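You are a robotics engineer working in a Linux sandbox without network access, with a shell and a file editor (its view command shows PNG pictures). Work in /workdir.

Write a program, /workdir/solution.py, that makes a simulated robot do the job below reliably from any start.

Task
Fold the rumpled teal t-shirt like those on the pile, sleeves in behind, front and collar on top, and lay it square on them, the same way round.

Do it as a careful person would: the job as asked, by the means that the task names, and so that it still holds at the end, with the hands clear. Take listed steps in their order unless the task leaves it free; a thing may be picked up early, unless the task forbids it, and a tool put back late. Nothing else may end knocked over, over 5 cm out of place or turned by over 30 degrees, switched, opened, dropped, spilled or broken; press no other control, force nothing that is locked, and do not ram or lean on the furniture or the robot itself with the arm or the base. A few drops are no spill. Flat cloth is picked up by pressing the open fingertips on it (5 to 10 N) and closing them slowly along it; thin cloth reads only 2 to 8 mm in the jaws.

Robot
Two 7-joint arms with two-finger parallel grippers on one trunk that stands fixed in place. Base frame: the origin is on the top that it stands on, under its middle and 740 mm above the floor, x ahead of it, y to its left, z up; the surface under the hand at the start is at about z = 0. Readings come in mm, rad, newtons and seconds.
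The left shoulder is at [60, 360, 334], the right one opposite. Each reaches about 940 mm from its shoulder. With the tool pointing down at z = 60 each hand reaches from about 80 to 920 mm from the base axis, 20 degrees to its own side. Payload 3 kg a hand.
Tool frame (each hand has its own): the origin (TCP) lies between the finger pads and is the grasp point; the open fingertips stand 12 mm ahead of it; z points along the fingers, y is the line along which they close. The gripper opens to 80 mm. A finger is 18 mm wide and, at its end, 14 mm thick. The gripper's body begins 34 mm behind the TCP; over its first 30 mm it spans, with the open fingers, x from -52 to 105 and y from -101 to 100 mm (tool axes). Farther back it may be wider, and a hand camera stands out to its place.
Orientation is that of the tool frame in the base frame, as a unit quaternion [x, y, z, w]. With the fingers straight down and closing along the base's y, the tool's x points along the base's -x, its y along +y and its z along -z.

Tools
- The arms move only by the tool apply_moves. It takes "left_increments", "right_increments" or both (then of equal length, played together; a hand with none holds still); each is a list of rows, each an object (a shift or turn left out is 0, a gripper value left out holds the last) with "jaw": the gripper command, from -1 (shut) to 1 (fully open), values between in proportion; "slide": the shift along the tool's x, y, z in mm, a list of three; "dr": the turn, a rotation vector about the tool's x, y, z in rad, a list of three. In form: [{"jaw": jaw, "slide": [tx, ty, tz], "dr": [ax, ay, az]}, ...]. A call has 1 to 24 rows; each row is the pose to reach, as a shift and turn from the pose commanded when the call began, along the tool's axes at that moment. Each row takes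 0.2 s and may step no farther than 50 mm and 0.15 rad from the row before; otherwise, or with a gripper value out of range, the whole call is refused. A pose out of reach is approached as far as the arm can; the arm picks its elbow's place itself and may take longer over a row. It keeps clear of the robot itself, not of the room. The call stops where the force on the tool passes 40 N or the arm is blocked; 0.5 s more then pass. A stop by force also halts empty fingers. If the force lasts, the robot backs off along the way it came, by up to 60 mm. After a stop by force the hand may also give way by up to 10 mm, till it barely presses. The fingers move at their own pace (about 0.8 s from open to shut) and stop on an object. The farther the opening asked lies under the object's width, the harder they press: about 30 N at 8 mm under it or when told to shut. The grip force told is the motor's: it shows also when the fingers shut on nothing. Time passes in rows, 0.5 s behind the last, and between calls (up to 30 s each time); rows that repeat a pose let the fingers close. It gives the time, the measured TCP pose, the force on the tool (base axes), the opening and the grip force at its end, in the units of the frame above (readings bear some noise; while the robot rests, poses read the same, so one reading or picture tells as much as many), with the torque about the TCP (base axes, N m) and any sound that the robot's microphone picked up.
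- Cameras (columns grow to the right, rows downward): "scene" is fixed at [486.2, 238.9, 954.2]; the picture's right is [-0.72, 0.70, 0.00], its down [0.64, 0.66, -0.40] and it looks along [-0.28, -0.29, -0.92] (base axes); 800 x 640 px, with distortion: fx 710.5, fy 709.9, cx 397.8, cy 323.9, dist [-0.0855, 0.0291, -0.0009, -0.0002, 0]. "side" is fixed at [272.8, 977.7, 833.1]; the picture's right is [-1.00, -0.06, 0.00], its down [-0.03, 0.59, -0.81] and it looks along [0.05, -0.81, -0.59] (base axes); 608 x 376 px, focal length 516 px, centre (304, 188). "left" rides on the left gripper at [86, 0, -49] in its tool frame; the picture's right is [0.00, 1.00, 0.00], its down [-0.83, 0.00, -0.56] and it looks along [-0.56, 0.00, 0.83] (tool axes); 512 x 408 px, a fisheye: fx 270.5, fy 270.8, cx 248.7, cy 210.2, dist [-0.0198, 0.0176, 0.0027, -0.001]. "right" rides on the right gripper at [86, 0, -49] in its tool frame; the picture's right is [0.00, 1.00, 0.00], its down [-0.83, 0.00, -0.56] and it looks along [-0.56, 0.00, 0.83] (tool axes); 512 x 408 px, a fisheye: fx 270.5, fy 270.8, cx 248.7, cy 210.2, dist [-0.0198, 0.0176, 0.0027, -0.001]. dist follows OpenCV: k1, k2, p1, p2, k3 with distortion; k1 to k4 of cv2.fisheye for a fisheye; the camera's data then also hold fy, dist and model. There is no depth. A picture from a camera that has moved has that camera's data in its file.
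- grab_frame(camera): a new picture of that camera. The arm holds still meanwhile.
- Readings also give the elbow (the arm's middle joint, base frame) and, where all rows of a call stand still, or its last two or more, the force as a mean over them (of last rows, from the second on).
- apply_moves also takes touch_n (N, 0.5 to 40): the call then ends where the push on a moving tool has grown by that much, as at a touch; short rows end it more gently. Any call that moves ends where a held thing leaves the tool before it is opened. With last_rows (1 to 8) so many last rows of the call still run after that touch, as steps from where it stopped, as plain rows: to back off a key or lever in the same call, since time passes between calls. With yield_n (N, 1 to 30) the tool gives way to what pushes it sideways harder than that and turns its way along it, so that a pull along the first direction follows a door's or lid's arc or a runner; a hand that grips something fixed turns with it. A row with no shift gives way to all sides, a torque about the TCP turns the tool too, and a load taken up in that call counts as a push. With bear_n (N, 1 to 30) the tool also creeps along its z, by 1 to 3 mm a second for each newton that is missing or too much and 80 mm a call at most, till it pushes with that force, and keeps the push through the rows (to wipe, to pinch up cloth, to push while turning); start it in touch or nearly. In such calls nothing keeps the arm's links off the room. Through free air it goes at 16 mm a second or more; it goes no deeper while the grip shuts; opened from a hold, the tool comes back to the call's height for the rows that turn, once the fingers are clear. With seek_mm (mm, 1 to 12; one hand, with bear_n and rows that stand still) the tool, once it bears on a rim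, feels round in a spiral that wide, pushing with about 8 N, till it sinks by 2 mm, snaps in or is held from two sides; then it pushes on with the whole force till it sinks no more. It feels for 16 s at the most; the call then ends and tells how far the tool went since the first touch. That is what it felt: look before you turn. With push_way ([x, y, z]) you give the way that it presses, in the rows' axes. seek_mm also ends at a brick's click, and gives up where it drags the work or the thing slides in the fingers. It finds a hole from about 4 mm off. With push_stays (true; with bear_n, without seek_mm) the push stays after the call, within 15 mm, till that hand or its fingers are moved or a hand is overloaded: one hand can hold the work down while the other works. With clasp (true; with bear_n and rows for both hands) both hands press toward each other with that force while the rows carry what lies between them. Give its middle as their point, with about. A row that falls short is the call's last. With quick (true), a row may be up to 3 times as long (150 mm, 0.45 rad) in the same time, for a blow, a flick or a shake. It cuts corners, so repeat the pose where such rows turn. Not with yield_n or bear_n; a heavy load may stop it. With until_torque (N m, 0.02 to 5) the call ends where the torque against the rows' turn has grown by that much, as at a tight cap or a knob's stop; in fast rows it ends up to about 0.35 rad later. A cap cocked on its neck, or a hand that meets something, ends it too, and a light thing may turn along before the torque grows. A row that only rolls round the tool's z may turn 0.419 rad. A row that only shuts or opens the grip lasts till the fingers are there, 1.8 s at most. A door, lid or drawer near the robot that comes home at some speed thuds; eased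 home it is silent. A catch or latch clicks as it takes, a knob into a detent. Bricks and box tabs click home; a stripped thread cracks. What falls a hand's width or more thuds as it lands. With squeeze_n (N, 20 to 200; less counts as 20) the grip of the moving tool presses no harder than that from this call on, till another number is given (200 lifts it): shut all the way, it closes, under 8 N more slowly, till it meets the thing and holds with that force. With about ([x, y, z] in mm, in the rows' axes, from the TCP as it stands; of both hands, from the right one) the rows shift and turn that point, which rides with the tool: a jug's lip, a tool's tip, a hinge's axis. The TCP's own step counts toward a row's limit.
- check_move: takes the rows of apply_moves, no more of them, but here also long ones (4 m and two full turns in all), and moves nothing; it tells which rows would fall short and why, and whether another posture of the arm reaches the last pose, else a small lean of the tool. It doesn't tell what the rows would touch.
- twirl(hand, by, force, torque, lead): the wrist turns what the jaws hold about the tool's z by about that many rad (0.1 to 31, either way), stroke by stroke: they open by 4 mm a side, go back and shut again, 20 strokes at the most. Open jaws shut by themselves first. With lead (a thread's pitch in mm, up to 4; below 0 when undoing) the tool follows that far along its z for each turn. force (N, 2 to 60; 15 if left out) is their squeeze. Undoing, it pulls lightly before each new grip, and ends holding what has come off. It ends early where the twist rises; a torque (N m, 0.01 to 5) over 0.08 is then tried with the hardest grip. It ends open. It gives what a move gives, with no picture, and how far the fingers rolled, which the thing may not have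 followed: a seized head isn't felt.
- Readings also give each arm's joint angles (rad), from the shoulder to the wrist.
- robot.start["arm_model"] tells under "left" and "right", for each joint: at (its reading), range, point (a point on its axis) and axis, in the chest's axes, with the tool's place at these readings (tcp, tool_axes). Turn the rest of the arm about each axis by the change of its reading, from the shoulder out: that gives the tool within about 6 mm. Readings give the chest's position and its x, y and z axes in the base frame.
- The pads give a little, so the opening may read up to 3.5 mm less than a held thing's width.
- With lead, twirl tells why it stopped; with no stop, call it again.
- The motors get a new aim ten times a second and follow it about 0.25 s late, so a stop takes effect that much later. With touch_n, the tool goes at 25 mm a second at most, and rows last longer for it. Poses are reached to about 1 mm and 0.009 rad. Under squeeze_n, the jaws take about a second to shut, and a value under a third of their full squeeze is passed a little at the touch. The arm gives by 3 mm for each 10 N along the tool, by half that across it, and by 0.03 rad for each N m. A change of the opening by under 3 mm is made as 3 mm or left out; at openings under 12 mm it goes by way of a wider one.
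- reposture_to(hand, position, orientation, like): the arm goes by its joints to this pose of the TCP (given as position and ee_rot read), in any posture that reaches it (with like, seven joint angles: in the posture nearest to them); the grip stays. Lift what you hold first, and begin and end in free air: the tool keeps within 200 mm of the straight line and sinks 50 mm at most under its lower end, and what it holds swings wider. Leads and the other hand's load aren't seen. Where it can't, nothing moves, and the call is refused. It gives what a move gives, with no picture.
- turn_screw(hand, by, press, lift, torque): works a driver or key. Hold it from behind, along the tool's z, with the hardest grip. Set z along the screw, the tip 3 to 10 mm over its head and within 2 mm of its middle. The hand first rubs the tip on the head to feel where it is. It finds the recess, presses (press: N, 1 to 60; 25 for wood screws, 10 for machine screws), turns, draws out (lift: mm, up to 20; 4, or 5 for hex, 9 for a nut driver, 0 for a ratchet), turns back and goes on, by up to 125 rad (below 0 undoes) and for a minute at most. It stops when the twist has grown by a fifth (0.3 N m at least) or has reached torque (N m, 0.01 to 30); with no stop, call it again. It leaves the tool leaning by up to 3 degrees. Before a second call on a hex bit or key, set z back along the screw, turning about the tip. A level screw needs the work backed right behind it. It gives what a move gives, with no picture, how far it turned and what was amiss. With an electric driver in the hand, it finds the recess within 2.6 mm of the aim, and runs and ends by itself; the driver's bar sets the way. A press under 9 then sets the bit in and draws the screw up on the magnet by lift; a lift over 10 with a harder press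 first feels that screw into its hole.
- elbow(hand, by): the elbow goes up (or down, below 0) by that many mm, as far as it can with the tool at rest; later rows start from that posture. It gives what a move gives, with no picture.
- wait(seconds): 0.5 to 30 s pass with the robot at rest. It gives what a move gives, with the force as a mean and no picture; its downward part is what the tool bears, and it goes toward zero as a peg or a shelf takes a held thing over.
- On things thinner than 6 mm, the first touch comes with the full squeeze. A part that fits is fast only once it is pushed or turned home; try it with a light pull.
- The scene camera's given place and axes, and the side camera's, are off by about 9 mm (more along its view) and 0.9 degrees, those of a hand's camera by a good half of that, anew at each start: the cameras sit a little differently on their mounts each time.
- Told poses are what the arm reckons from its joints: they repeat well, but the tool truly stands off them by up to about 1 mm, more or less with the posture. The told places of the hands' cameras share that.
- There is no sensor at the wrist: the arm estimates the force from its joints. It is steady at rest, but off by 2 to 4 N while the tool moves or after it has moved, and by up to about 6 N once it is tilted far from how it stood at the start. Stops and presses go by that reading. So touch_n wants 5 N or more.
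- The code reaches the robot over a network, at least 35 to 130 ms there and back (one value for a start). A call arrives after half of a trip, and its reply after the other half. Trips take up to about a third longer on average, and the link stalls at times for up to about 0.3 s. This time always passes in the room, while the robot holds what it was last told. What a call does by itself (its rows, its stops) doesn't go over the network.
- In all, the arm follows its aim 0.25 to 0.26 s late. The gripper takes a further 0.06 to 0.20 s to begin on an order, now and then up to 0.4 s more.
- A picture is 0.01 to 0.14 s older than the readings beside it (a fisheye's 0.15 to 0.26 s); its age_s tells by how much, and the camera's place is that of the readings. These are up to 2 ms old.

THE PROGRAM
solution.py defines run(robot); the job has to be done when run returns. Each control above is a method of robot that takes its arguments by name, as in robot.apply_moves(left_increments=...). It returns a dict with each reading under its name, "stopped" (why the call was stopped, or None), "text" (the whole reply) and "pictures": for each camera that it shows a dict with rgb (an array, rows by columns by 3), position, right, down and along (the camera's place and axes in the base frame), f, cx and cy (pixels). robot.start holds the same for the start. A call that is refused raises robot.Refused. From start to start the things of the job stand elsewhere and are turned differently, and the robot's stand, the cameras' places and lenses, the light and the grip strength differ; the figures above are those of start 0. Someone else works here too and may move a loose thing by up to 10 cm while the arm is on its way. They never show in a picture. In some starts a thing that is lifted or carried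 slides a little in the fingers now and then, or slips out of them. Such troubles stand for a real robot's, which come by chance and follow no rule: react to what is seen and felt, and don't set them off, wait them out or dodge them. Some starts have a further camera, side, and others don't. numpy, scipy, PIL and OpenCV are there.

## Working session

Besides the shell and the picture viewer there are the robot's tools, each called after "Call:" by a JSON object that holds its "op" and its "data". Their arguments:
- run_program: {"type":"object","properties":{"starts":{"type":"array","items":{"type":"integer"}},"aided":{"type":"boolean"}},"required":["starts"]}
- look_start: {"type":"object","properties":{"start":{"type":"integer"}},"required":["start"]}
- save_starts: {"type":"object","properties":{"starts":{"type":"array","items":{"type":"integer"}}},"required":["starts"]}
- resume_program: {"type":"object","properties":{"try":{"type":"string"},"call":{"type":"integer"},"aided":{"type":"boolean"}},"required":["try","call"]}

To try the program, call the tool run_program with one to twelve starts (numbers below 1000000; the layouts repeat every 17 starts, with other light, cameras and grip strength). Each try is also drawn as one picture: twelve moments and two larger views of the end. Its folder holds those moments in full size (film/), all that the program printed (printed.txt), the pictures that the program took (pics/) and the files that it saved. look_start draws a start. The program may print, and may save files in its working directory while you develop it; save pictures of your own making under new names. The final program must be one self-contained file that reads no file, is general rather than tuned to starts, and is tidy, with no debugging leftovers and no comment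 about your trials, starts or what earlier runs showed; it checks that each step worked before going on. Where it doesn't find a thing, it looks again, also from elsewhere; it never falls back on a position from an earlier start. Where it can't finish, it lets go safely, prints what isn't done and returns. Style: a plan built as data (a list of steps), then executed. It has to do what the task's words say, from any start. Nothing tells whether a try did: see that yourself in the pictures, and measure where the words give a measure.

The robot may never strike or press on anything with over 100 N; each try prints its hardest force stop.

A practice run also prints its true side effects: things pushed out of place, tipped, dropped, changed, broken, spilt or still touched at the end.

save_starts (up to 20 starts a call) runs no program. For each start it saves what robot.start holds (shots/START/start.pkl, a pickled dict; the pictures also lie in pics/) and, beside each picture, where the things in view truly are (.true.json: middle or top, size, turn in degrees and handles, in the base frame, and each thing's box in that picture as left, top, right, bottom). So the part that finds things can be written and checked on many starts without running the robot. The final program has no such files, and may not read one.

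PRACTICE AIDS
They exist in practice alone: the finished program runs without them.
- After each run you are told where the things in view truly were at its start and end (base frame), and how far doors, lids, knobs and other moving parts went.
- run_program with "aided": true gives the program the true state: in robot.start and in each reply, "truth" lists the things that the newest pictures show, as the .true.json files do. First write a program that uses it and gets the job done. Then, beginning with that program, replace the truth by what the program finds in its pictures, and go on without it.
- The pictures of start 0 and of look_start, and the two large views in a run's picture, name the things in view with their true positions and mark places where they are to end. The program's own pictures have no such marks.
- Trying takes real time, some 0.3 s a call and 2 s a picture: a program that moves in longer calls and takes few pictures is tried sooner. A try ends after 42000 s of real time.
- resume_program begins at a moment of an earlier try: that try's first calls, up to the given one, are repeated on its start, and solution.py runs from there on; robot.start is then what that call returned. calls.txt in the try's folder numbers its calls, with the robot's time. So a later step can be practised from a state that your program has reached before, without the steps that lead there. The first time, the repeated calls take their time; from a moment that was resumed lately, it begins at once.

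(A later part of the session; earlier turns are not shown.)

```bash
cd /workdir && ls && cat build.sh mk_check.sh && wc -l src/*
```

```text
build.sh
cstat.py
dbg.py
ends.py
exp
fake.py
geo.py
inhand.py
kin.py
lib.py
lib_old.py
log.txt
mk.sh
mk_check.sh
mock.py
mont.py
pics
res.py
runs
seq.py
shots
solution.py
src
st.py
start0
t1.py
t2.py
t3.py
t4.py
t_cal.py
t_chk.py
t_flat.py
t_hem.py
t_inhand.py
t_p.py
t_tilt.py
t_w.py
t_wood.py
tmp
view.py
vt.py
#!/bin/bash
# build.sh [variant file]: development build; build.sh final: the tidy program
if [ "$1" = final ]; then cat src/[1-5]*.py | grep -v '#dbg' > solution.py
else cat src/[1-5]*.py dbg.py exp/${1:-v0}.py > solution.py; fi
#!/bin/bash
python mock.py "$@" | python -c "
import sys,re
for l in sys.stdin:
    w=re.findall(r'\((\d+), \[([^\]]*)\]',l); w=[(n,[float(x) for x in v.split(',')]) for n,v in w]
    print(l[:22].split('(')[0].strip() if l[0].isdigit() else l.strip(),[(n,v) for n,v in w if max(v[:2])>3 or v[3]<5 or v[4]<4], 'arms',[(n,v[2]) for n,v in w if v[2]<0])"
   85 src/1_head.py
  185 src/2_vision.py
  178 src/3_shapes.py
  226 src/4_arms.py
  403 src/5_steps.py
 1077 total
```

```bash
cd /workdir && cat src/1_head.py src/2_vision.py
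```

```text
"""Folds the rumpled t-shirt like those on the pile and lays it square on them.

The shirt is hung by its hem and laid out front up. It is turned over about one side's fold line,
which makes the first side fold; the other side is folded in; the collar half goes over the hem half.
The packet is then taken by its open end and laid on the pile. Each step of PLAN ends with a look
through the hand cameras and a check of what they show.

Lengths are in mm and angles in degrees, in the base frame.
"""
from collections import namedtuple
from contextlib import suppress

import cv2
import numpy as np
from scipy import ndimage
from scipy.spatial.transform import Rotation

HANDS = ('left', 'right')
SIDE = {'left': 1, 'right': -1}
SHOULDER = {'left': np.array([60., 360., 334.]), 'right': np.array([60., -360., 334.])}

HEM_LENGTH = 304
CANDLE = 133    # from the top of the collar to the middle of the printed candle
FLAT = 3        # height of cloth that lies on the table


class Trouble(Exception):
    """A step did not work."""


class Slip(Trouble):
    """The cloth has left the fingers."""


class Blocked(Trouble):
    """A hand did not get where it was sent."""


# ---------------------------------------------------------------- geometry

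def way(degrees):
    return np.array([np.cos(np.radians(degrees)), np.sin(np.radians(degrees))])


def heading(v):
    return np.degrees(np.arctan2(v[1], v[0]))


def left_of(v):
    return np.array([-v[1], v[0]])


def size(v):
    return np.linalg.norm(v, axis=-1)


def unit(v):
    return v / size(v)


def at(xy, z):
    return np.array([xy[0], xy[1], z], float)


def wrapped(degrees):
    return (degrees + 180) % 360 - 180


class Frame:
    """Axes on the table: u along a heading, v to the left of it."""

    def __init__(self, origin, degrees):
        self.origin, self.degrees = np.array(origin, float), degrees
        self.u, self.v = way(degrees), way(degrees + 90)

    def point(self, u, v):
        return self.origin + np.multiply.outer(u, self.u) + np.multiply.outer(v, self.v)

    def coords(self, points):
        return (points - self.origin) @ self.u, (points - self.origin) @ self.v

    def moved(self, u=0., v=0., turn=0.):
        return Frame(self.point(u, v), self.degrees + turn)


# ---------------------------------------------------------------- pictures

CELL = 2.
GRID = np.stack(np.meshgrid(np.arange(80, 720, CELL), np.arange(-720, 560, CELL), indexing='ij'), -1)


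def cells(points):
    """Where points of the table lie in a map of it, as (rows, columns)."""
    return np.moveaxis((np.asarray(points) - GRID[0, 0]) / CELL, -1, 0)


def read_map(chart, points):
    return ndimage.map_coordinates(chart.astype(np.float32), cells(points), order=1, mode='nearest')


def area(mask):
    return mask.sum() * CELL ** 2


def disc(radius):
    width = 2 * int(radius / CELL) + 1
    return cv2.getStructuringElement(cv2.MORPH_ELLIPSE, (width, width))


def grown(mask, by):
    """A map's parts grown by so much, or shrunk if that is below 0."""
    change = cv2.dilate if by > 0 else cv2.erode
    return change(mask.astype(np.uint8), disc(abs(by))) > 0


def pieces(mask, least_area):
    """The connected parts of a map with their holes filled, largest first."""
    labels, count = ndimage.label(mask)
    areas = np.bincount(labels.ravel(), minlength=count + 1)[1:] * CELL ** 2
    return [ndimage.binary_fill_holes(labels == i + 1) for i in np.argsort(-areas) if areas[i] >= least_area]


def outline(mask):
    """The border of a map's largest part, counterclockwise and evenly spaced."""
    if area(mask) < 400:
        raise Trouble('the cloth is not to be seen')
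    found, _ = cv2.findContours(mask.astype(np.uint8), cv2.RETR_EXTERNAL, cv2.CHAIN_APPROX_NONE)
    border = max(found, key=len)[:, 0, ::-1] * CELL + GRID[0, 0]
    if cv2.contourArea(border.astype(np.float32), oriented=True) < 0:
        border = border[::-1]
    return spaced(ndimage.gaussian_filter1d(border, 1, axis=0, mode='wrap'), CELL)


def spaced(polygon, step):
    ring = np.vstack([polygon, polygon[:1]])
    run = np.r_[0, np.cumsum(size(np.diff(ring, axis=0)))]
    return np.stack([np.interp(np.arange(0, run[-1], step), run, column) for column in ring.T], -1)


class View:
    """A picture from a hand's fisheye camera, which can be laid out on a level plane."""

    def __init__(self, picture, hand, opening, mount=np.zeros(6), wood=None):
        self.picture, self.hand, self.opening = picture, hand, opening
        self.set_mount(mount)
        light = np.log(cv2.GaussianBlur(picture['rgb'].astype(np.float32), (0, 0), 0.7) + 3)
        self.grey = light.mean(-1)
        tints = np.diff(light, axis=-1)
        self.wood = self.wood_tint(tints) if wood is None else wood
        self.green, self.blue = np.moveaxis(tints - self.wood, -1, 0)

    def wood_tint(self, tints):
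        """The table's tint in this camera: that of the reddest large share of what lies below it."""
        bench = GRID[50:220:3, 160:500:3]
        samples = self.sample(tints, bench, 0)[self.sees(bench, 0)]
        if len(samples) < 50:
            samples = tints.reshape(-1, 2)
        return np.median(samples[samples[:, 0] < np.percentile(samples[:, 0], 10) + 0.2], axis=0)

    def set_mount(self, mount):
        """Corrects the camera's told place by a shift and a turn in its own axes."""
        told = np.array([self.picture[axis] for axis in ('right', 'down', 'along')], float)
        self.position = np.array(self.picture['position'], float) + mount[:3] @ told
        self.axes = Rotation.from_rotvec(mount[3:] @ told).apply(told)

    def rays(self, points, z):
        places = np.concatenate([points, np.full(points.shape[:-1] + (1,), float(z))], -1)
        return places - self.position

    def pixels(self, points, z):
        x, y, depth = np.moveaxis(self.rays(points, z) @ self.axes.T, -1, 0)
        off_axis = np.hypot(x, y) + 1e-9
        angle = np.minimum(np.arctan2(off_axis, depth), 1.4)
        bent = angle * (1 + sum(k * angle ** (2 * i + 2) for i, k in enumerate(self.picture['dist'])))
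        return (self.picture['cx'] + self.picture['f'] * x / off_axis * bent,
                self.picture['cy'] + self.picture['fy'] * y / off_axis * bent, angle)

    def sample(self, image, points, z):
        column, row, _ = self.pixels(points, z)
        return cv2.remap(image, column.astype(np.float32), row.astype(np.float32), cv2.INTER_LINEAR)

    def sees(self, points, z):
        """Which points lie in the picture and are not behind the hand's own fingers."""
        column, row, angle = self.pixels(points, z)
        height, width = self.grey.shape
        x, y, depth = np.moveaxis(self.rays(points, z) @ self.axes.T, -1, 0)
        between_fingers = np.abs(x) < (self.opening / 2 - 12) / 105 * depth
        return ((column > 3) & (column < width - 4) & (row > 3) & (row < height - 4) & (angle < 1.05)
                & ((y < 0.25 * depth) | (between_fingers & (y < 0.6 * depth))))

    def colours(self, z):
        """Maps of where it shows teal cloth and where bare wood, on the plane at height z."""
        seen = self.sees(GRID, z)
        green, blue = self.sample(self.green, GRID, z), self.sample(self.blue, GRID, z)
        return seen & (green > 0.29) & (blue > 0.1) & (blue < 0.62), seen & (green < 0.27) & (blue < 0.2)

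    def specks(self, z):
        """Map of the small pale patches that it shows on the plane at height z, such as a shirt's print."""
        labels, _ = ndimage.label(self.sees(GRID, z) & (self.sample(self.green, GRID, z) < 0.27))
        return (np.bincount(labels.ravel()) * CELL ** 2 < 6000)[labels] & (labels > 0)


def teal_map(views, z):
    """Where the views agree on teal cloth at height z. A print on it does not count as wood."""
    teal, wood = np.any([(view.colours(z)[0], view.colours(z)[1] & ~view.specks(z)) for view in views], axis=0)
    return grown(grown(teal & ~wood, -2), 2)


def grain(view, points, blur):
    """The table's grain as a view shows it, where that is usable, and how it changes with the mount."""
    wood = (np.abs(view.sample(view.green, points, 0)) < 0.1) & (np.abs(view.sample(view.blue, points, 0)) < 0.14)
    usable = ndimage.binary_erosion(ndimage.binary_closing(wood) & view.sees(points, 0), iterations=3)

    def smooth(chart, width):
        weight = cv2.GaussianBlur(usable.astype(np.float32), (0, 0), width)
        return cv2.GaussianBlur(chart * usable, (0, 0), width) / (weight + 1e-4)

    grey = view.sample(view.grey, points, 0)
    band = smooth(grey, blur) - smooth(grey, 2.5 * blur)
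    band /= np.sqrt(smooth(band ** 2, 12) + 1e-5)
    rays = view.rays(points, 0)
    slope = np.stack(np.gradient(band, points[1, 0, 0] - points[0, 0, 0]), -1)
    pull = np.concatenate([slope, -(slope * rays[..., :2]).sum(-1, keepdims=True) / rays[..., 2:]], -1)
    change = -np.concatenate([pull @ view.axes.T, np.cross(rays, pull) @ view.axes.T], -1)
    return band, ndimage.binary_erosion(usable, iterations=2) * (-rays[..., 2] / size(rays)) ** 2, change


def calibrate(views, far_edge):
    """The hand cameras' errors of mounting, from how the table's grain matches between views."""
    points = np.stack(np.meshgrid(np.arange(140, far_edge - 15, 3.), np.arange(-420, 440, 3.), indexing='ij'), -1)
    mounts, stiffness = np.zeros(12), np.diag(np.tile(np.repeat([1 / 3.5 ** 2, 1 / 0.007 ** 2], 3), 2))
    first = [6 * HANDS.index(view.hand) for view in views]
    for blur in (4, 4, 3, 3, 2, 2, 1.5, 1.5, 1, 1, 1):
        maps = [grain(view, points, blur) for view in views]
        normal, pull = stiffness.copy(), stiffness @ mounts
        for i, (band_a, weight_a, change_a) in enumerate(maps):
            for j, (band_b, weight_b, change_b) in enumerate(maps[:i]):
                both = weight_a * weight_b > 0
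                miss = (band_a - band_b)[both]
                rows = np.zeros((len(miss), 12))
                rows[:, first[i]:first[i] + 6] += change_a[both]
                rows[:, first[j]:first[j] + 6] -= change_b[both]
                weighted = rows.T * ((weight_a * weight_b)[both] / (1 + miss ** 2) / (4 * blur ** 2))
                normal += weighted @ rows
                pull += weighted @ miss
        mounts -= 1.5 * np.linalg.solve(normal, pull)
        for view, k in zip(views, first):
            view.set_mount(mounts[k:k + 6])
    return dict(zip(HANDS, mounts.reshape(2, 6)))


def table_edges(views):
    """The x of the table's far edge and the y of its right edge: where the wood gives way to the floor."""
    paler = []
    for view in views:
        bare = view.sees(GRID, 0) & (view.sample(view.green, GRID, 0) < 0.25)
        paler.append(np.ma.array(view.sample(view.blue, GRID, 0), mask=~bare))
    paler = np.ma.median(np.ma.stack(paler), axis=0)

    def step(profile, places, least):
        filled = np.interp(np.arange(len(places)), np.flatnonzero(~np.ma.getmaskarray(profile)), profile.compressed())
        rise = ndimage.gaussian_filter1d(filled, 3, order=1) * (np.abs(places) > least)
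        return places[rise.argmax()] if rise.max() > 0.005 else places[-1]

    xs, ys = GRID[:, 0, 0], GRID[0, :, 1]
    far = step(np.ma.median(paler[:, np.abs(ys) < 350], axis=1), xs, 450)
    right = step(np.ma.median(paler[(xs > 250) & (xs < far - 10)][:, ys < 0], axis=0)[::-1], ys[ys < 0][::-1], 300)
    return far, right
```

```bash
cd /workdir && cat src/3_shapes.py src/4_arms.py
```

```text
# ---------------------------------------------------------------- shapes

def straight(xs, ys, slack=3.):
    """Offset and slope of the line that most of the points follow."""
    good = np.isfinite(ys)
    xs, ys = xs[good], ys[good]
    if len(xs) < 4:
        raise Trouble('an edge of the cloth is out of sight')
    slopes = np.tan(np.radians(np.arange(-25, 25.1, 0.5)))
    offsets = ys - slopes[:, None] * xs
    cost = np.minimum(np.abs(offsets[:, :, None] - offsets[:, None, :]), slack).sum(-1)
    row, column = np.unravel_index(cost.argmin(), cost.shape)
    near = np.abs(offsets[row] - offsets[row, column]) < slack
    return np.polyfit(xs[near], ys[near], 1)[::-1] if near.sum() > 2 else (offsets[row, column], slopes[row])


class Shape:
    """A piece of cloth seen from above."""

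    def __init__(self, mask, views=(), z=FLAT):
        self.mask, self.border = mask, outline(mask)
        self.printed = print_map(views, self, z) if views else np.zeros_like(mask)
        self.area, self.centre = area(mask), GRID[mask].mean(0)

    def reach(self, frame, axis, sign, places):
        """How far it reaches toward one end of the frame's axis, at places on the other axis."""
        u, v = frame.coords(self.border)
        out, across = (u, v) if axis == 'u' else (v, u)
        near = np.abs(across - np.reshape(places, (-1, 1))) < CELL * 1.5
        far = np.where(near, sign * out, -np.inf).max(-1) + CELL / 2
        return np.where(np.isfinite(far), sign * far, np.nan)

    def side(self, frame, sign, first, last):
        """Offset and slope of one of its sides, between two values of u."""
        places = np.linspace(first, last, 40)
        return straight(places, self.reach(frame, 'v', sign, places))

    def end(self, frame, sign, v, half_width=8):
        """The u of one of its ends, about a given v."""
        found = self.reach(frame, 'u', sign, np.linspace(v - half_width, v + half_width, 9))
        if not np.isfinite(found).any():
            raise Trouble('an end of the cloth is not where it should be')
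        return np.nanmedian(found)

    def squared(self, frame, first, last):
        """The frame moved onto the line midway between the two sides, and the width between them."""
        for _ in range(2):
            left, right = self.side(frame, 1, first, last), self.side(frame, -1, first, last)
            frame = frame.moved(0, (left[0] + right[0]) / 2, np.degrees(np.arctan((left[1] + right[1]) / 2)))
        return frame, left[0] - right[0] + (left[1] - right[1]) * (first + last) / 2

    def has_moved(self, views, pile):
        """Whether views from close by show wood where it lay, or cloth where there was none."""
        wrong, cloth = np.zeros_like(self.mask), grown(self.mask, 14) | (pile.gap(GRID) < 14)
        for view in views:
            teal, wood = view.colours(FLAT)
            offsets = GRID - view.position[:2]
            hidden = np.any([read_map(cloth, GRID - offsets * z / view.position[2]) for z in (0, 20, 45)], axis=0)
            wrong |= (size(offsets) < 190) & ((wood & grown(self.mask, -12)) | (teal & ~hidden))
        wrong = grown(wrong & ~grown(self.printed, 12), -4)
        note('moved?', area(wrong))  #dbg
        return area(wrong) > 300


def print_map(views, shape, z):
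    """Where a piece of cloth shows the pale print of the shirt's front."""
    shares = [np.ma.array(view.specks(z), mask=~view.sees(GRID, z)) for view in views]
    return (np.ma.mean(np.ma.stack(shares), axis=0).filled(0) >= 0.5) & grown(shape.mask, -8)


class Pile:
    """The folded shirts. The frame lies in their middle, with u from the collar to the fold."""
    TOP = 42

    def __init__(self, views):
        choices = []
        teal = ndimage.binary_fill_holes(teal_map(views, self.TOP - 10))
        for mask in pieces(grown(grown(teal, -14), 14), 25000):
            shape = Shape(mask, views, self.TOP - 4)
            centre, sides, degrees = cv2.minAreaRect(shape.border.astype(np.float32))
            if area(shape.printed) > 400 and max(sides) < 290 and shape.area > 0.85 * sides[0] * sides[1]:
                frame = Frame(centre, degrees + 90 * (sides[1] > sides[0]))
                frame = frame.moved(turn=180 * (frame.coords(GRID[shape.printed].mean(0))[0] < 0))
                choices.append((shape.centre[1], shape, frame))
        if not choices:
            raise Trouble('the pile is not to be seen')
        _, self.shape, frame = max(choices, key=lambda choice: choice[0])
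        frame, self.width = self.shape.squared(frame, -70, 85)
        fold, collar = self.shape.end(frame, 1, 0, 60), frame.coords(self.shape.border)[0].min() - 2 * CELL
        self.length = fold - collar
        self.frame = Frame(frame.point((fold + collar) / 2, 0), wrapped(frame.degrees))

    def gap(self, points):
        """How far points lie outside the pile."""
        beyond = np.abs(np.stack(self.frame.coords(points), -1)) - [self.length / 2, self.width / 2]
        return size(np.maximum(beyond, 0)) + np.minimum(beyond.max(-1), 0)

    def has_moved(self, views):
        """Whether the views show bare wood where it stood."""
        wood = np.any([view.colours(self.TOP - 10)[1] for view in views], axis=0)
        bared = grown(wood & grown(self.shape.mask, -8) & ~grown(self.shape.printed, 14), -2)
        note('pile moved?', area(bared))  #dbg
        return area(bared) > 300


def loose_shirt(views, pile):
    """The largest piece of teal cloth beside the pile."""
    beside = (pile.gap(GRID) > 12) & (GRID[..., 1] < pile.frame.origin[1] + 100)
    found = pieces(teal_map(views, FLAT) & beside, 20000)
    if not found:
        raise Trouble('the shirt is not to be seen')
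    return Shape(found[0], views)


def straight_runs(border, slack=3.5):
    """Start and count of the longest straight stretch of a border from each of its points on."""
    twice, runs = np.vstack([border, border]), []
    for start in range(0, len(border), 2):
        count = 20
        while count < len(border) // 2:
            run = twice[start:start + count + 2] - twice[start]
            if np.ptp(run @ left_of(unit(run[-1]))) > slack:
                break
            count += 2
        runs.append((start, count))
    return runs


def find_hem(shape):
    """Where to pinch the hem's two ends, the heading out of the hem, and how much hem lies between.

    The hem is the longest straight edge. Where a part of it is doubled under, its corner is the
    tip that looks out from beneath the cloth a little farther on.
    """
    border = shape.border
    start, count = max(straight_runs(border), key=lambda run: run[1])
    note('hem run', count * CELL, shape.area)  #dbg
    ring = np.roll(border, -start, axis=0)
    middle = ring[count // 6:count - count // 6]
    frame = Frame(middle.mean(0), heading(middle[-1] - middle[0]) - 90)
    offset, slope = straight(*frame.coords(middle)[::-1])
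    frame = frame.moved(offset + CELL / 2, 0, -np.degrees(np.arctan(slope)))
    ends = {hand: shape.side(frame, side, -30, -8)[0] for hand, side in SIDE.items()}
    missing = HEM_LENGTH - (ends['left'] - ends['right'])
    places = {hand: frame.point(-8, ends[hand] - 18 * side) for hand, side in SIDE.items()}
    span = ends['left'] - ends['right'] - 36
    back, on = np.roll(border, 8, axis=0) - border, np.roll(border, -8, axis=0) - border
    bend = wrapped(heading(on.T) - heading(-back.T))
    tips = []
    for hand in HANDS if missing > 35 else ():
        apart = size(border - frame.point(0, ends[hand]))
        tips += [(bend[i], hand, i) for i in np.flatnonzero((apart > 0.5 * missing) & (apart < missing + 15))]
    if tips and max(tips)[0] > 50:
        _, hand, i = max(tips)
        places[hand] = border[i] + 2 * unit(unit(back[i]) + unit(on[i]))
        span = HEM_LENGTH - 30
    return places, wrapped(frame.degrees), span


def find_chest(shape, about=None):
    """The frame of a shirt that lies front up, from its printed candle: u runs from the collar to the hem."""
    candles = pieces(grown(grown(shape.printed, -10), 10), 600)
    if not candles:
        raise Trouble('the front of the shirt is not on top')
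    candle = GRID[candles[0]].mean(0)
    frame = Frame(candle, heading(shape.centre - candle) if about is None else about)
    u, v = frame.coords(GRID)
    flame = shape.printed & (u < -31) & (u > -65) & (np.abs(v) < 30)
    if area(flame) > 60:
        frame = Frame(candle, heading(candle - GRID[flame].mean(0)))
    return frame.moved(-CANDLE)


def print_height(views, mask, heights):
    """The height at which the views agree best on where a shirt's print lies."""
    return max(heights, key=lambda z: area(np.all([mask] + [view.specks(z) for view in views], axis=0)))


# ---------------------------------------------------------------- arms

Pose = namedtuple('Pose', 'position turn opening')
OPEN, SHUT = 80, 0
TOUCH = 19    # TCP height at which the open fingertips are just over cloth on the table
BODY = [(x, y, -34) for x in (-30, 30) for y in (-100, 100)] + [(105, 0, -34)]    # a gripper's lowest corners


def pointing(yaw, lean=(0, 0)):
    """The tool pointing down and turned by yaw, with its top leant so far along x and y."""
    tilt = Rotation.from_rotvec(np.radians([-lean[1], lean[0], 0]))
    return tilt * Rotation.from_euler('z', yaw, degrees=True) * Rotation.from_quat([0, 1, 0, 0])


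def abreast(places, facing, z, spread=0, back=0, opening=None):
    """Both hands at their places, cameras outward, fingers closing along the heading that they face.

    Their tops lean apart by spread and backward by back; these and z may be given for each hand.
    """
    poses = {}
    for hand, place, *each in zip(HANDS, places, *(np.broadcast_to(value, 2) for value in (z, spread, back))):
        height, apart, behind = each
        lean = SIDE[hand] * apart * way(facing + 90) - behind * way(facing)
        poses[hand] = Pose(at(place, height), pointing(facing - 90 * SIDE[hand], lean), opening)
    return poses


def pair(frame, width, z, spread=0, back=0, opening=None):
    """Both hands abreast on either side of a frame's origin, facing along it."""
    return abreast(frame.point(0, np.array([width, -width]) / 2), frame.degrees, z, spread, back, opening)


def between(poses):
    """The frame midway between the hands, facing square to the line that joins them."""
    left, right = (poses[hand].position[:2] for hand in HANDS)
    return Frame((left + right) / 2, heading(left - right) - 90)


def parted(poses, by):
    """Each hand moved so far away from the other."""
    apart = by * between(poses).v
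    return {hand: shifted(poses, SIDE[hand] * apart)[hand] for hand in HANDS}


def shifted(poses, by=(0, 0), up=0, opening=None):
    return {hand: Pose(pose.position + at(by, up), pose.turn, pose.opening if opening is None else opening)
            for hand, pose in poses.items()}


def within_reach(hand, pose, floor):
    """The pose, tilted no more than it takes for the arm to reach it, and raised till the hand clears the floor."""
    arm, along = pose.position - SHOULDER[hand], pose.turn.apply([0, 0, 1])
    tilts = Rotation.from_rotvec(np.outer(np.radians(np.arange(-60, 60.1, 0.5)), unit(np.cross(along, arm))))
    ahead = tilts.apply(along) @ arm
    wrist = np.hypot(ahead - 207, np.sqrt(np.maximum(arm @ arm - ahead ** 2, 0)) - 88)
    beyond = np.maximum(np.maximum(236 - wrist, wrist - 698), 0)
    turn = tilts[np.argmin(beyond + 0.1 * tilts.magnitude())] * pose.turn
    lowest = floor + 5 - turn.apply(BODY)[:, 2].min()
    return Pose(at(pose.position, max(pose.position[2], lowest)), turn, pose.opening)


class Arms:
    """Moves the hands, given as a dict of poses by hand."""

    def __init__(self, robot):
        self.robot, self.readings = robot, dict(robot.start)
        self.asked = {hand: OPEN if self.opening(hand) > 12 else SHUT for hand in HANDS}
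        self.floor = 0     # height of what lies under the hands
        self.trail = []    # the way that held cloth has come

    def opening(self, hand):
        return self.readings[hand + '_opening']

    def holds(self, hand):
        return self.asked[hand] == SHUT and self.opening(hand) > 0.7

    def poses(self, hands=HANDS):
        return {hand: Pose(np.array(self.readings[hand + '_position'], float),
                           Rotation.from_quat(self.readings[hand + '_ee_rot']), self.asked[hand]) for hand in hands}

    def picture(self, hand):
        return self.robot.grab_frame(camera=hand)['pictures'][hand]

    def send(self, tracks, **options):
        """Plays up to 24 poses for each hand and tells how far the hands end from each of them."""
        rows = {}
        for hand, now in self.poses(tracks).items():
            undo = now.turn.inv()
            rows[hand + '_increments'] = [
                dict(slide=undo.apply(pose.position - now.position).tolist(),
                     dr=(undo * pose.turn).as_rotvec().tolist(), jaw=float(pose.opening / 40 - 1))
                for pose in tracks[hand]]
        try:
            self.readings.update(self.robot.apply_moves(**rows, **options))
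        except self.robot.Refused as refusal:
            raise Blocked(f'a move was refused ({refusal})')
        self.asked.update({hand: track[-1].opening for hand, track in tracks.items()})
        return np.max([size([pose.position - now.position for pose in tracks[hand]])
                       for hand, now in self.poses(tracks).items()], axis=0)

    def play(self, tracks, **options):
        """Plays tracks of any length. A stop for sliding cloth is passed over while the fingers still hold it."""
        holding = [hand for hand in tracks if self.holds(hand) and tracks[hand][-1].opening == SHUT]
        for _ in range(8):
            misses = self.send({hand: track[:24] for hand, track in tracks.items()}, **options)
            stop, reached = self.readings['stopped'], len(misses) - 1
            if not all(map(self.holds, holding)):
                raise Slip('the cloth slipped out of the fingers')
            if stop and 'held thing' in str(stop):
                reached = len(misses) - 1 - misses[::-1].argmin()
            elif stop or misses[-1] > 25:
                raise Blocked(f'a hand did not get through ({stop or "out of reach"})')
            tracks = {hand: track[reached:] for hand, track in tracks.items()}
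            if not stop and all(len(track) == 1 for track in tracks.values()):
                return
        raise Blocked('the hands keep being stopped')

    def on_the_way(self, hand, start, goal, share):
        position = start.position + (goal.position - start.position) * share
        turn = start.turn * Rotation.from_rotvec((start.turn.inv() * goal.turn).as_rotvec() * share)
        return within_reach(hand, Pose(position, turn, goal.opening), self.floor)

    def go(self, *waypoints, step=40, quick=False, rest=0):
        """Moves in straight lines through waypoints, by step mm a row, and rests some rows at the last."""
        starts = self.poses(waypoints[0])
        tracks = {hand: [pose] for hand, pose in starts.items()}
        swing, shares = (0.3 if quick else 0.135), np.linspace(0, 1, 9)
        for waypoint in waypoints:
            goals = {hand: goal._replace(opening=starts[hand].opening) if goal.opening is None else goal
                     for hand, goal in waypoint.items()}
            lines = [track[-1:] + [self.on_the_way(hand, starts[hand], goals[hand], share) for share in shares[1:]]
                     for hand, track in tracks.items()]
            rows = np.cumsum([0] + list(np.max(
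                [[max(size(b.position - a.position) / step, (a.turn.inv() * b.turn).magnitude() / swing, 1e-3)
                  for a, b in zip(line, line[1:])] for line in lines], axis=0)))
            for share in np.interp(np.linspace(0, rows[-1], int(rows[-1] + 0.999) + 1)[1:], rows, shares):
                for hand, track in tracks.items():
                    pose, before = self.on_the_way(hand, starts[hand], goals[hand], share), track[-1].turn
                    turn = (before.inv() * pose.turn).as_rotvec()
                    track.append(pose._replace(turn=before * Rotation.from_rotvec(
                        turn * min(1, 1.06 * swing / (size(turn) + 1e-9)))))
            starts = goals
        self.play({hand: track[1:] + track[-1:] * rest for hand, track in tracks.items()}, quick=quick)

    def travel(self, *waypoints):
        """Goes quickly through free air. Hands that change places, or get in each other's way, first part."""
        now, goal = between(self.poses()), between(waypoints[0])
        turn = wrapped(goal.degrees - now.degrees)
        halfway = Frame(np.maximum((now.origin + goal.origin) / 2, (400, -200)), now.degrees + turn / 2)
        detour = [pair(halfway, 320, 250, spread=12)] if abs(turn) > 50 else []
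        try:
            self.go(*detour, *waypoints, step=90, quick=True, rest=1)
        except Blocked:
            for hand, pose in pair(Frame((450, halfway.origin[1]), 20), 440, 300, spread=8).items():
                self.go({hand: pose})
            self.untwist()
            self.go(*waypoints, rest=1)

    def untwist(self):
        """Brings an arm whose elbow has wandered aside back to the posture that it began with."""
        for hand in HANDS:
            if abs(self.readings[hand + '_joint angles'][2]) > 0.8:
                with suppress(self.robot.Refused):
                    self.readings.update(self.robot.reposture_to(
                        hand=hand, position=list(self.readings[hand + '_position']),
                        orientation=list(self.readings[hand + '_ee_rot']),
                        like=list(self.robot.start[hand + '_joint angles'])))

    def pinch(self, poses, inward, press):
        """Presses the open fingers on the cloth and closes them along it; an empty hand tries farther inward."""
        self.trail = [shifted(poses, up=4, opening=SHUT)]
        for _ in range(3):
            self.go(shifted(poses, up=12), poses)
            tracks = {}
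            for hand, pose in self.poses(poses).items():
                closing = list(np.linspace(pose.opening, 13, 6)[1:]) + [SHUT] * 3
                tracks[hand] = [pose] * 5 + [
                    Pose(pose.position + pose.turn.apply([1.5 * (-1) ** row, 0, 0]), pose.turn, opening)
                    for row, opening in enumerate(closing)]
            self.send(tracks, bear_n=press)
            for _ in range(3):
                if self.readings['stopped'] or max(map(self.opening, poses)) > 12:
                    self.send({hand: [pose._replace(opening=SHUT)] for hand, pose in self.poses(poses).items()})
            poses = {hand: pose for hand, pose in shifted(poses, 8 * inward).items() if not self.holds(hand)}
            if not poses:
                return
            self.go(shifted(poses, up=25))
        raise Trouble('the fingers do not get hold of the cloth')

    def carry(self, *waypoints, step=34, rest=0):
        """Moves held cloth, and keeps the way in mind in case it has to be put back."""
        self.go(*waypoints, step=step, rest=rest)
        self.trail += waypoints

    def lay(self, *waypoints, step):
        """Lays held cloth down. Once begun, that is finished as well as can be; the next look tells how well."""
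        try:
            self.go(*waypoints, step=step)
        except (Slip, Blocked):
            with suppress(Slip, Blocked):
                self.go(waypoints[-1], step=step)
            if max(pose.position[2] for pose in self.poses().values()) > self.floor + 100:
                raise

    def release(self, toward, sweep, up=60, opening=30):
        """Opens the fingers on the side toward a heading, and lets the other finger roll the pinched edge out."""
        self.trail = []
        now, toward = shifted(self.poses(), opening=opening), way(toward)
        aside = min(opening / 2 - 2, sweep)
        with suppress(Blocked):
            self.go(*[shifted(now, toward * aside * share) for share in (0.2, 0.6, 1)], shifted(now, toward * sweep),
                    shifted(now, toward * (sweep + 5), 12), shifted(now, toward * (sweep + 5), 24), step=13)
        self.go(shifted(self.poses(), up=up - 24, opening=opening))

    def put_back(self):
        """Takes held cloth back along the way it came, lets go of it and lifts the hands clear."""
        for waypoint in self.trail[::-1] if any(map(self.holds, HANDS)) else ():
            with suppress(Slip, Blocked):
                self.go(waypoint)
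        self.trail, self.floor = [], 0
        opened = shifted(self.poses(), opening=50)
        for waypoints in ([opened] * 3, [shifted(opened, up=100)]):
            with suppress(Blocked):
                self.go(*waypoints, rest=2)
```

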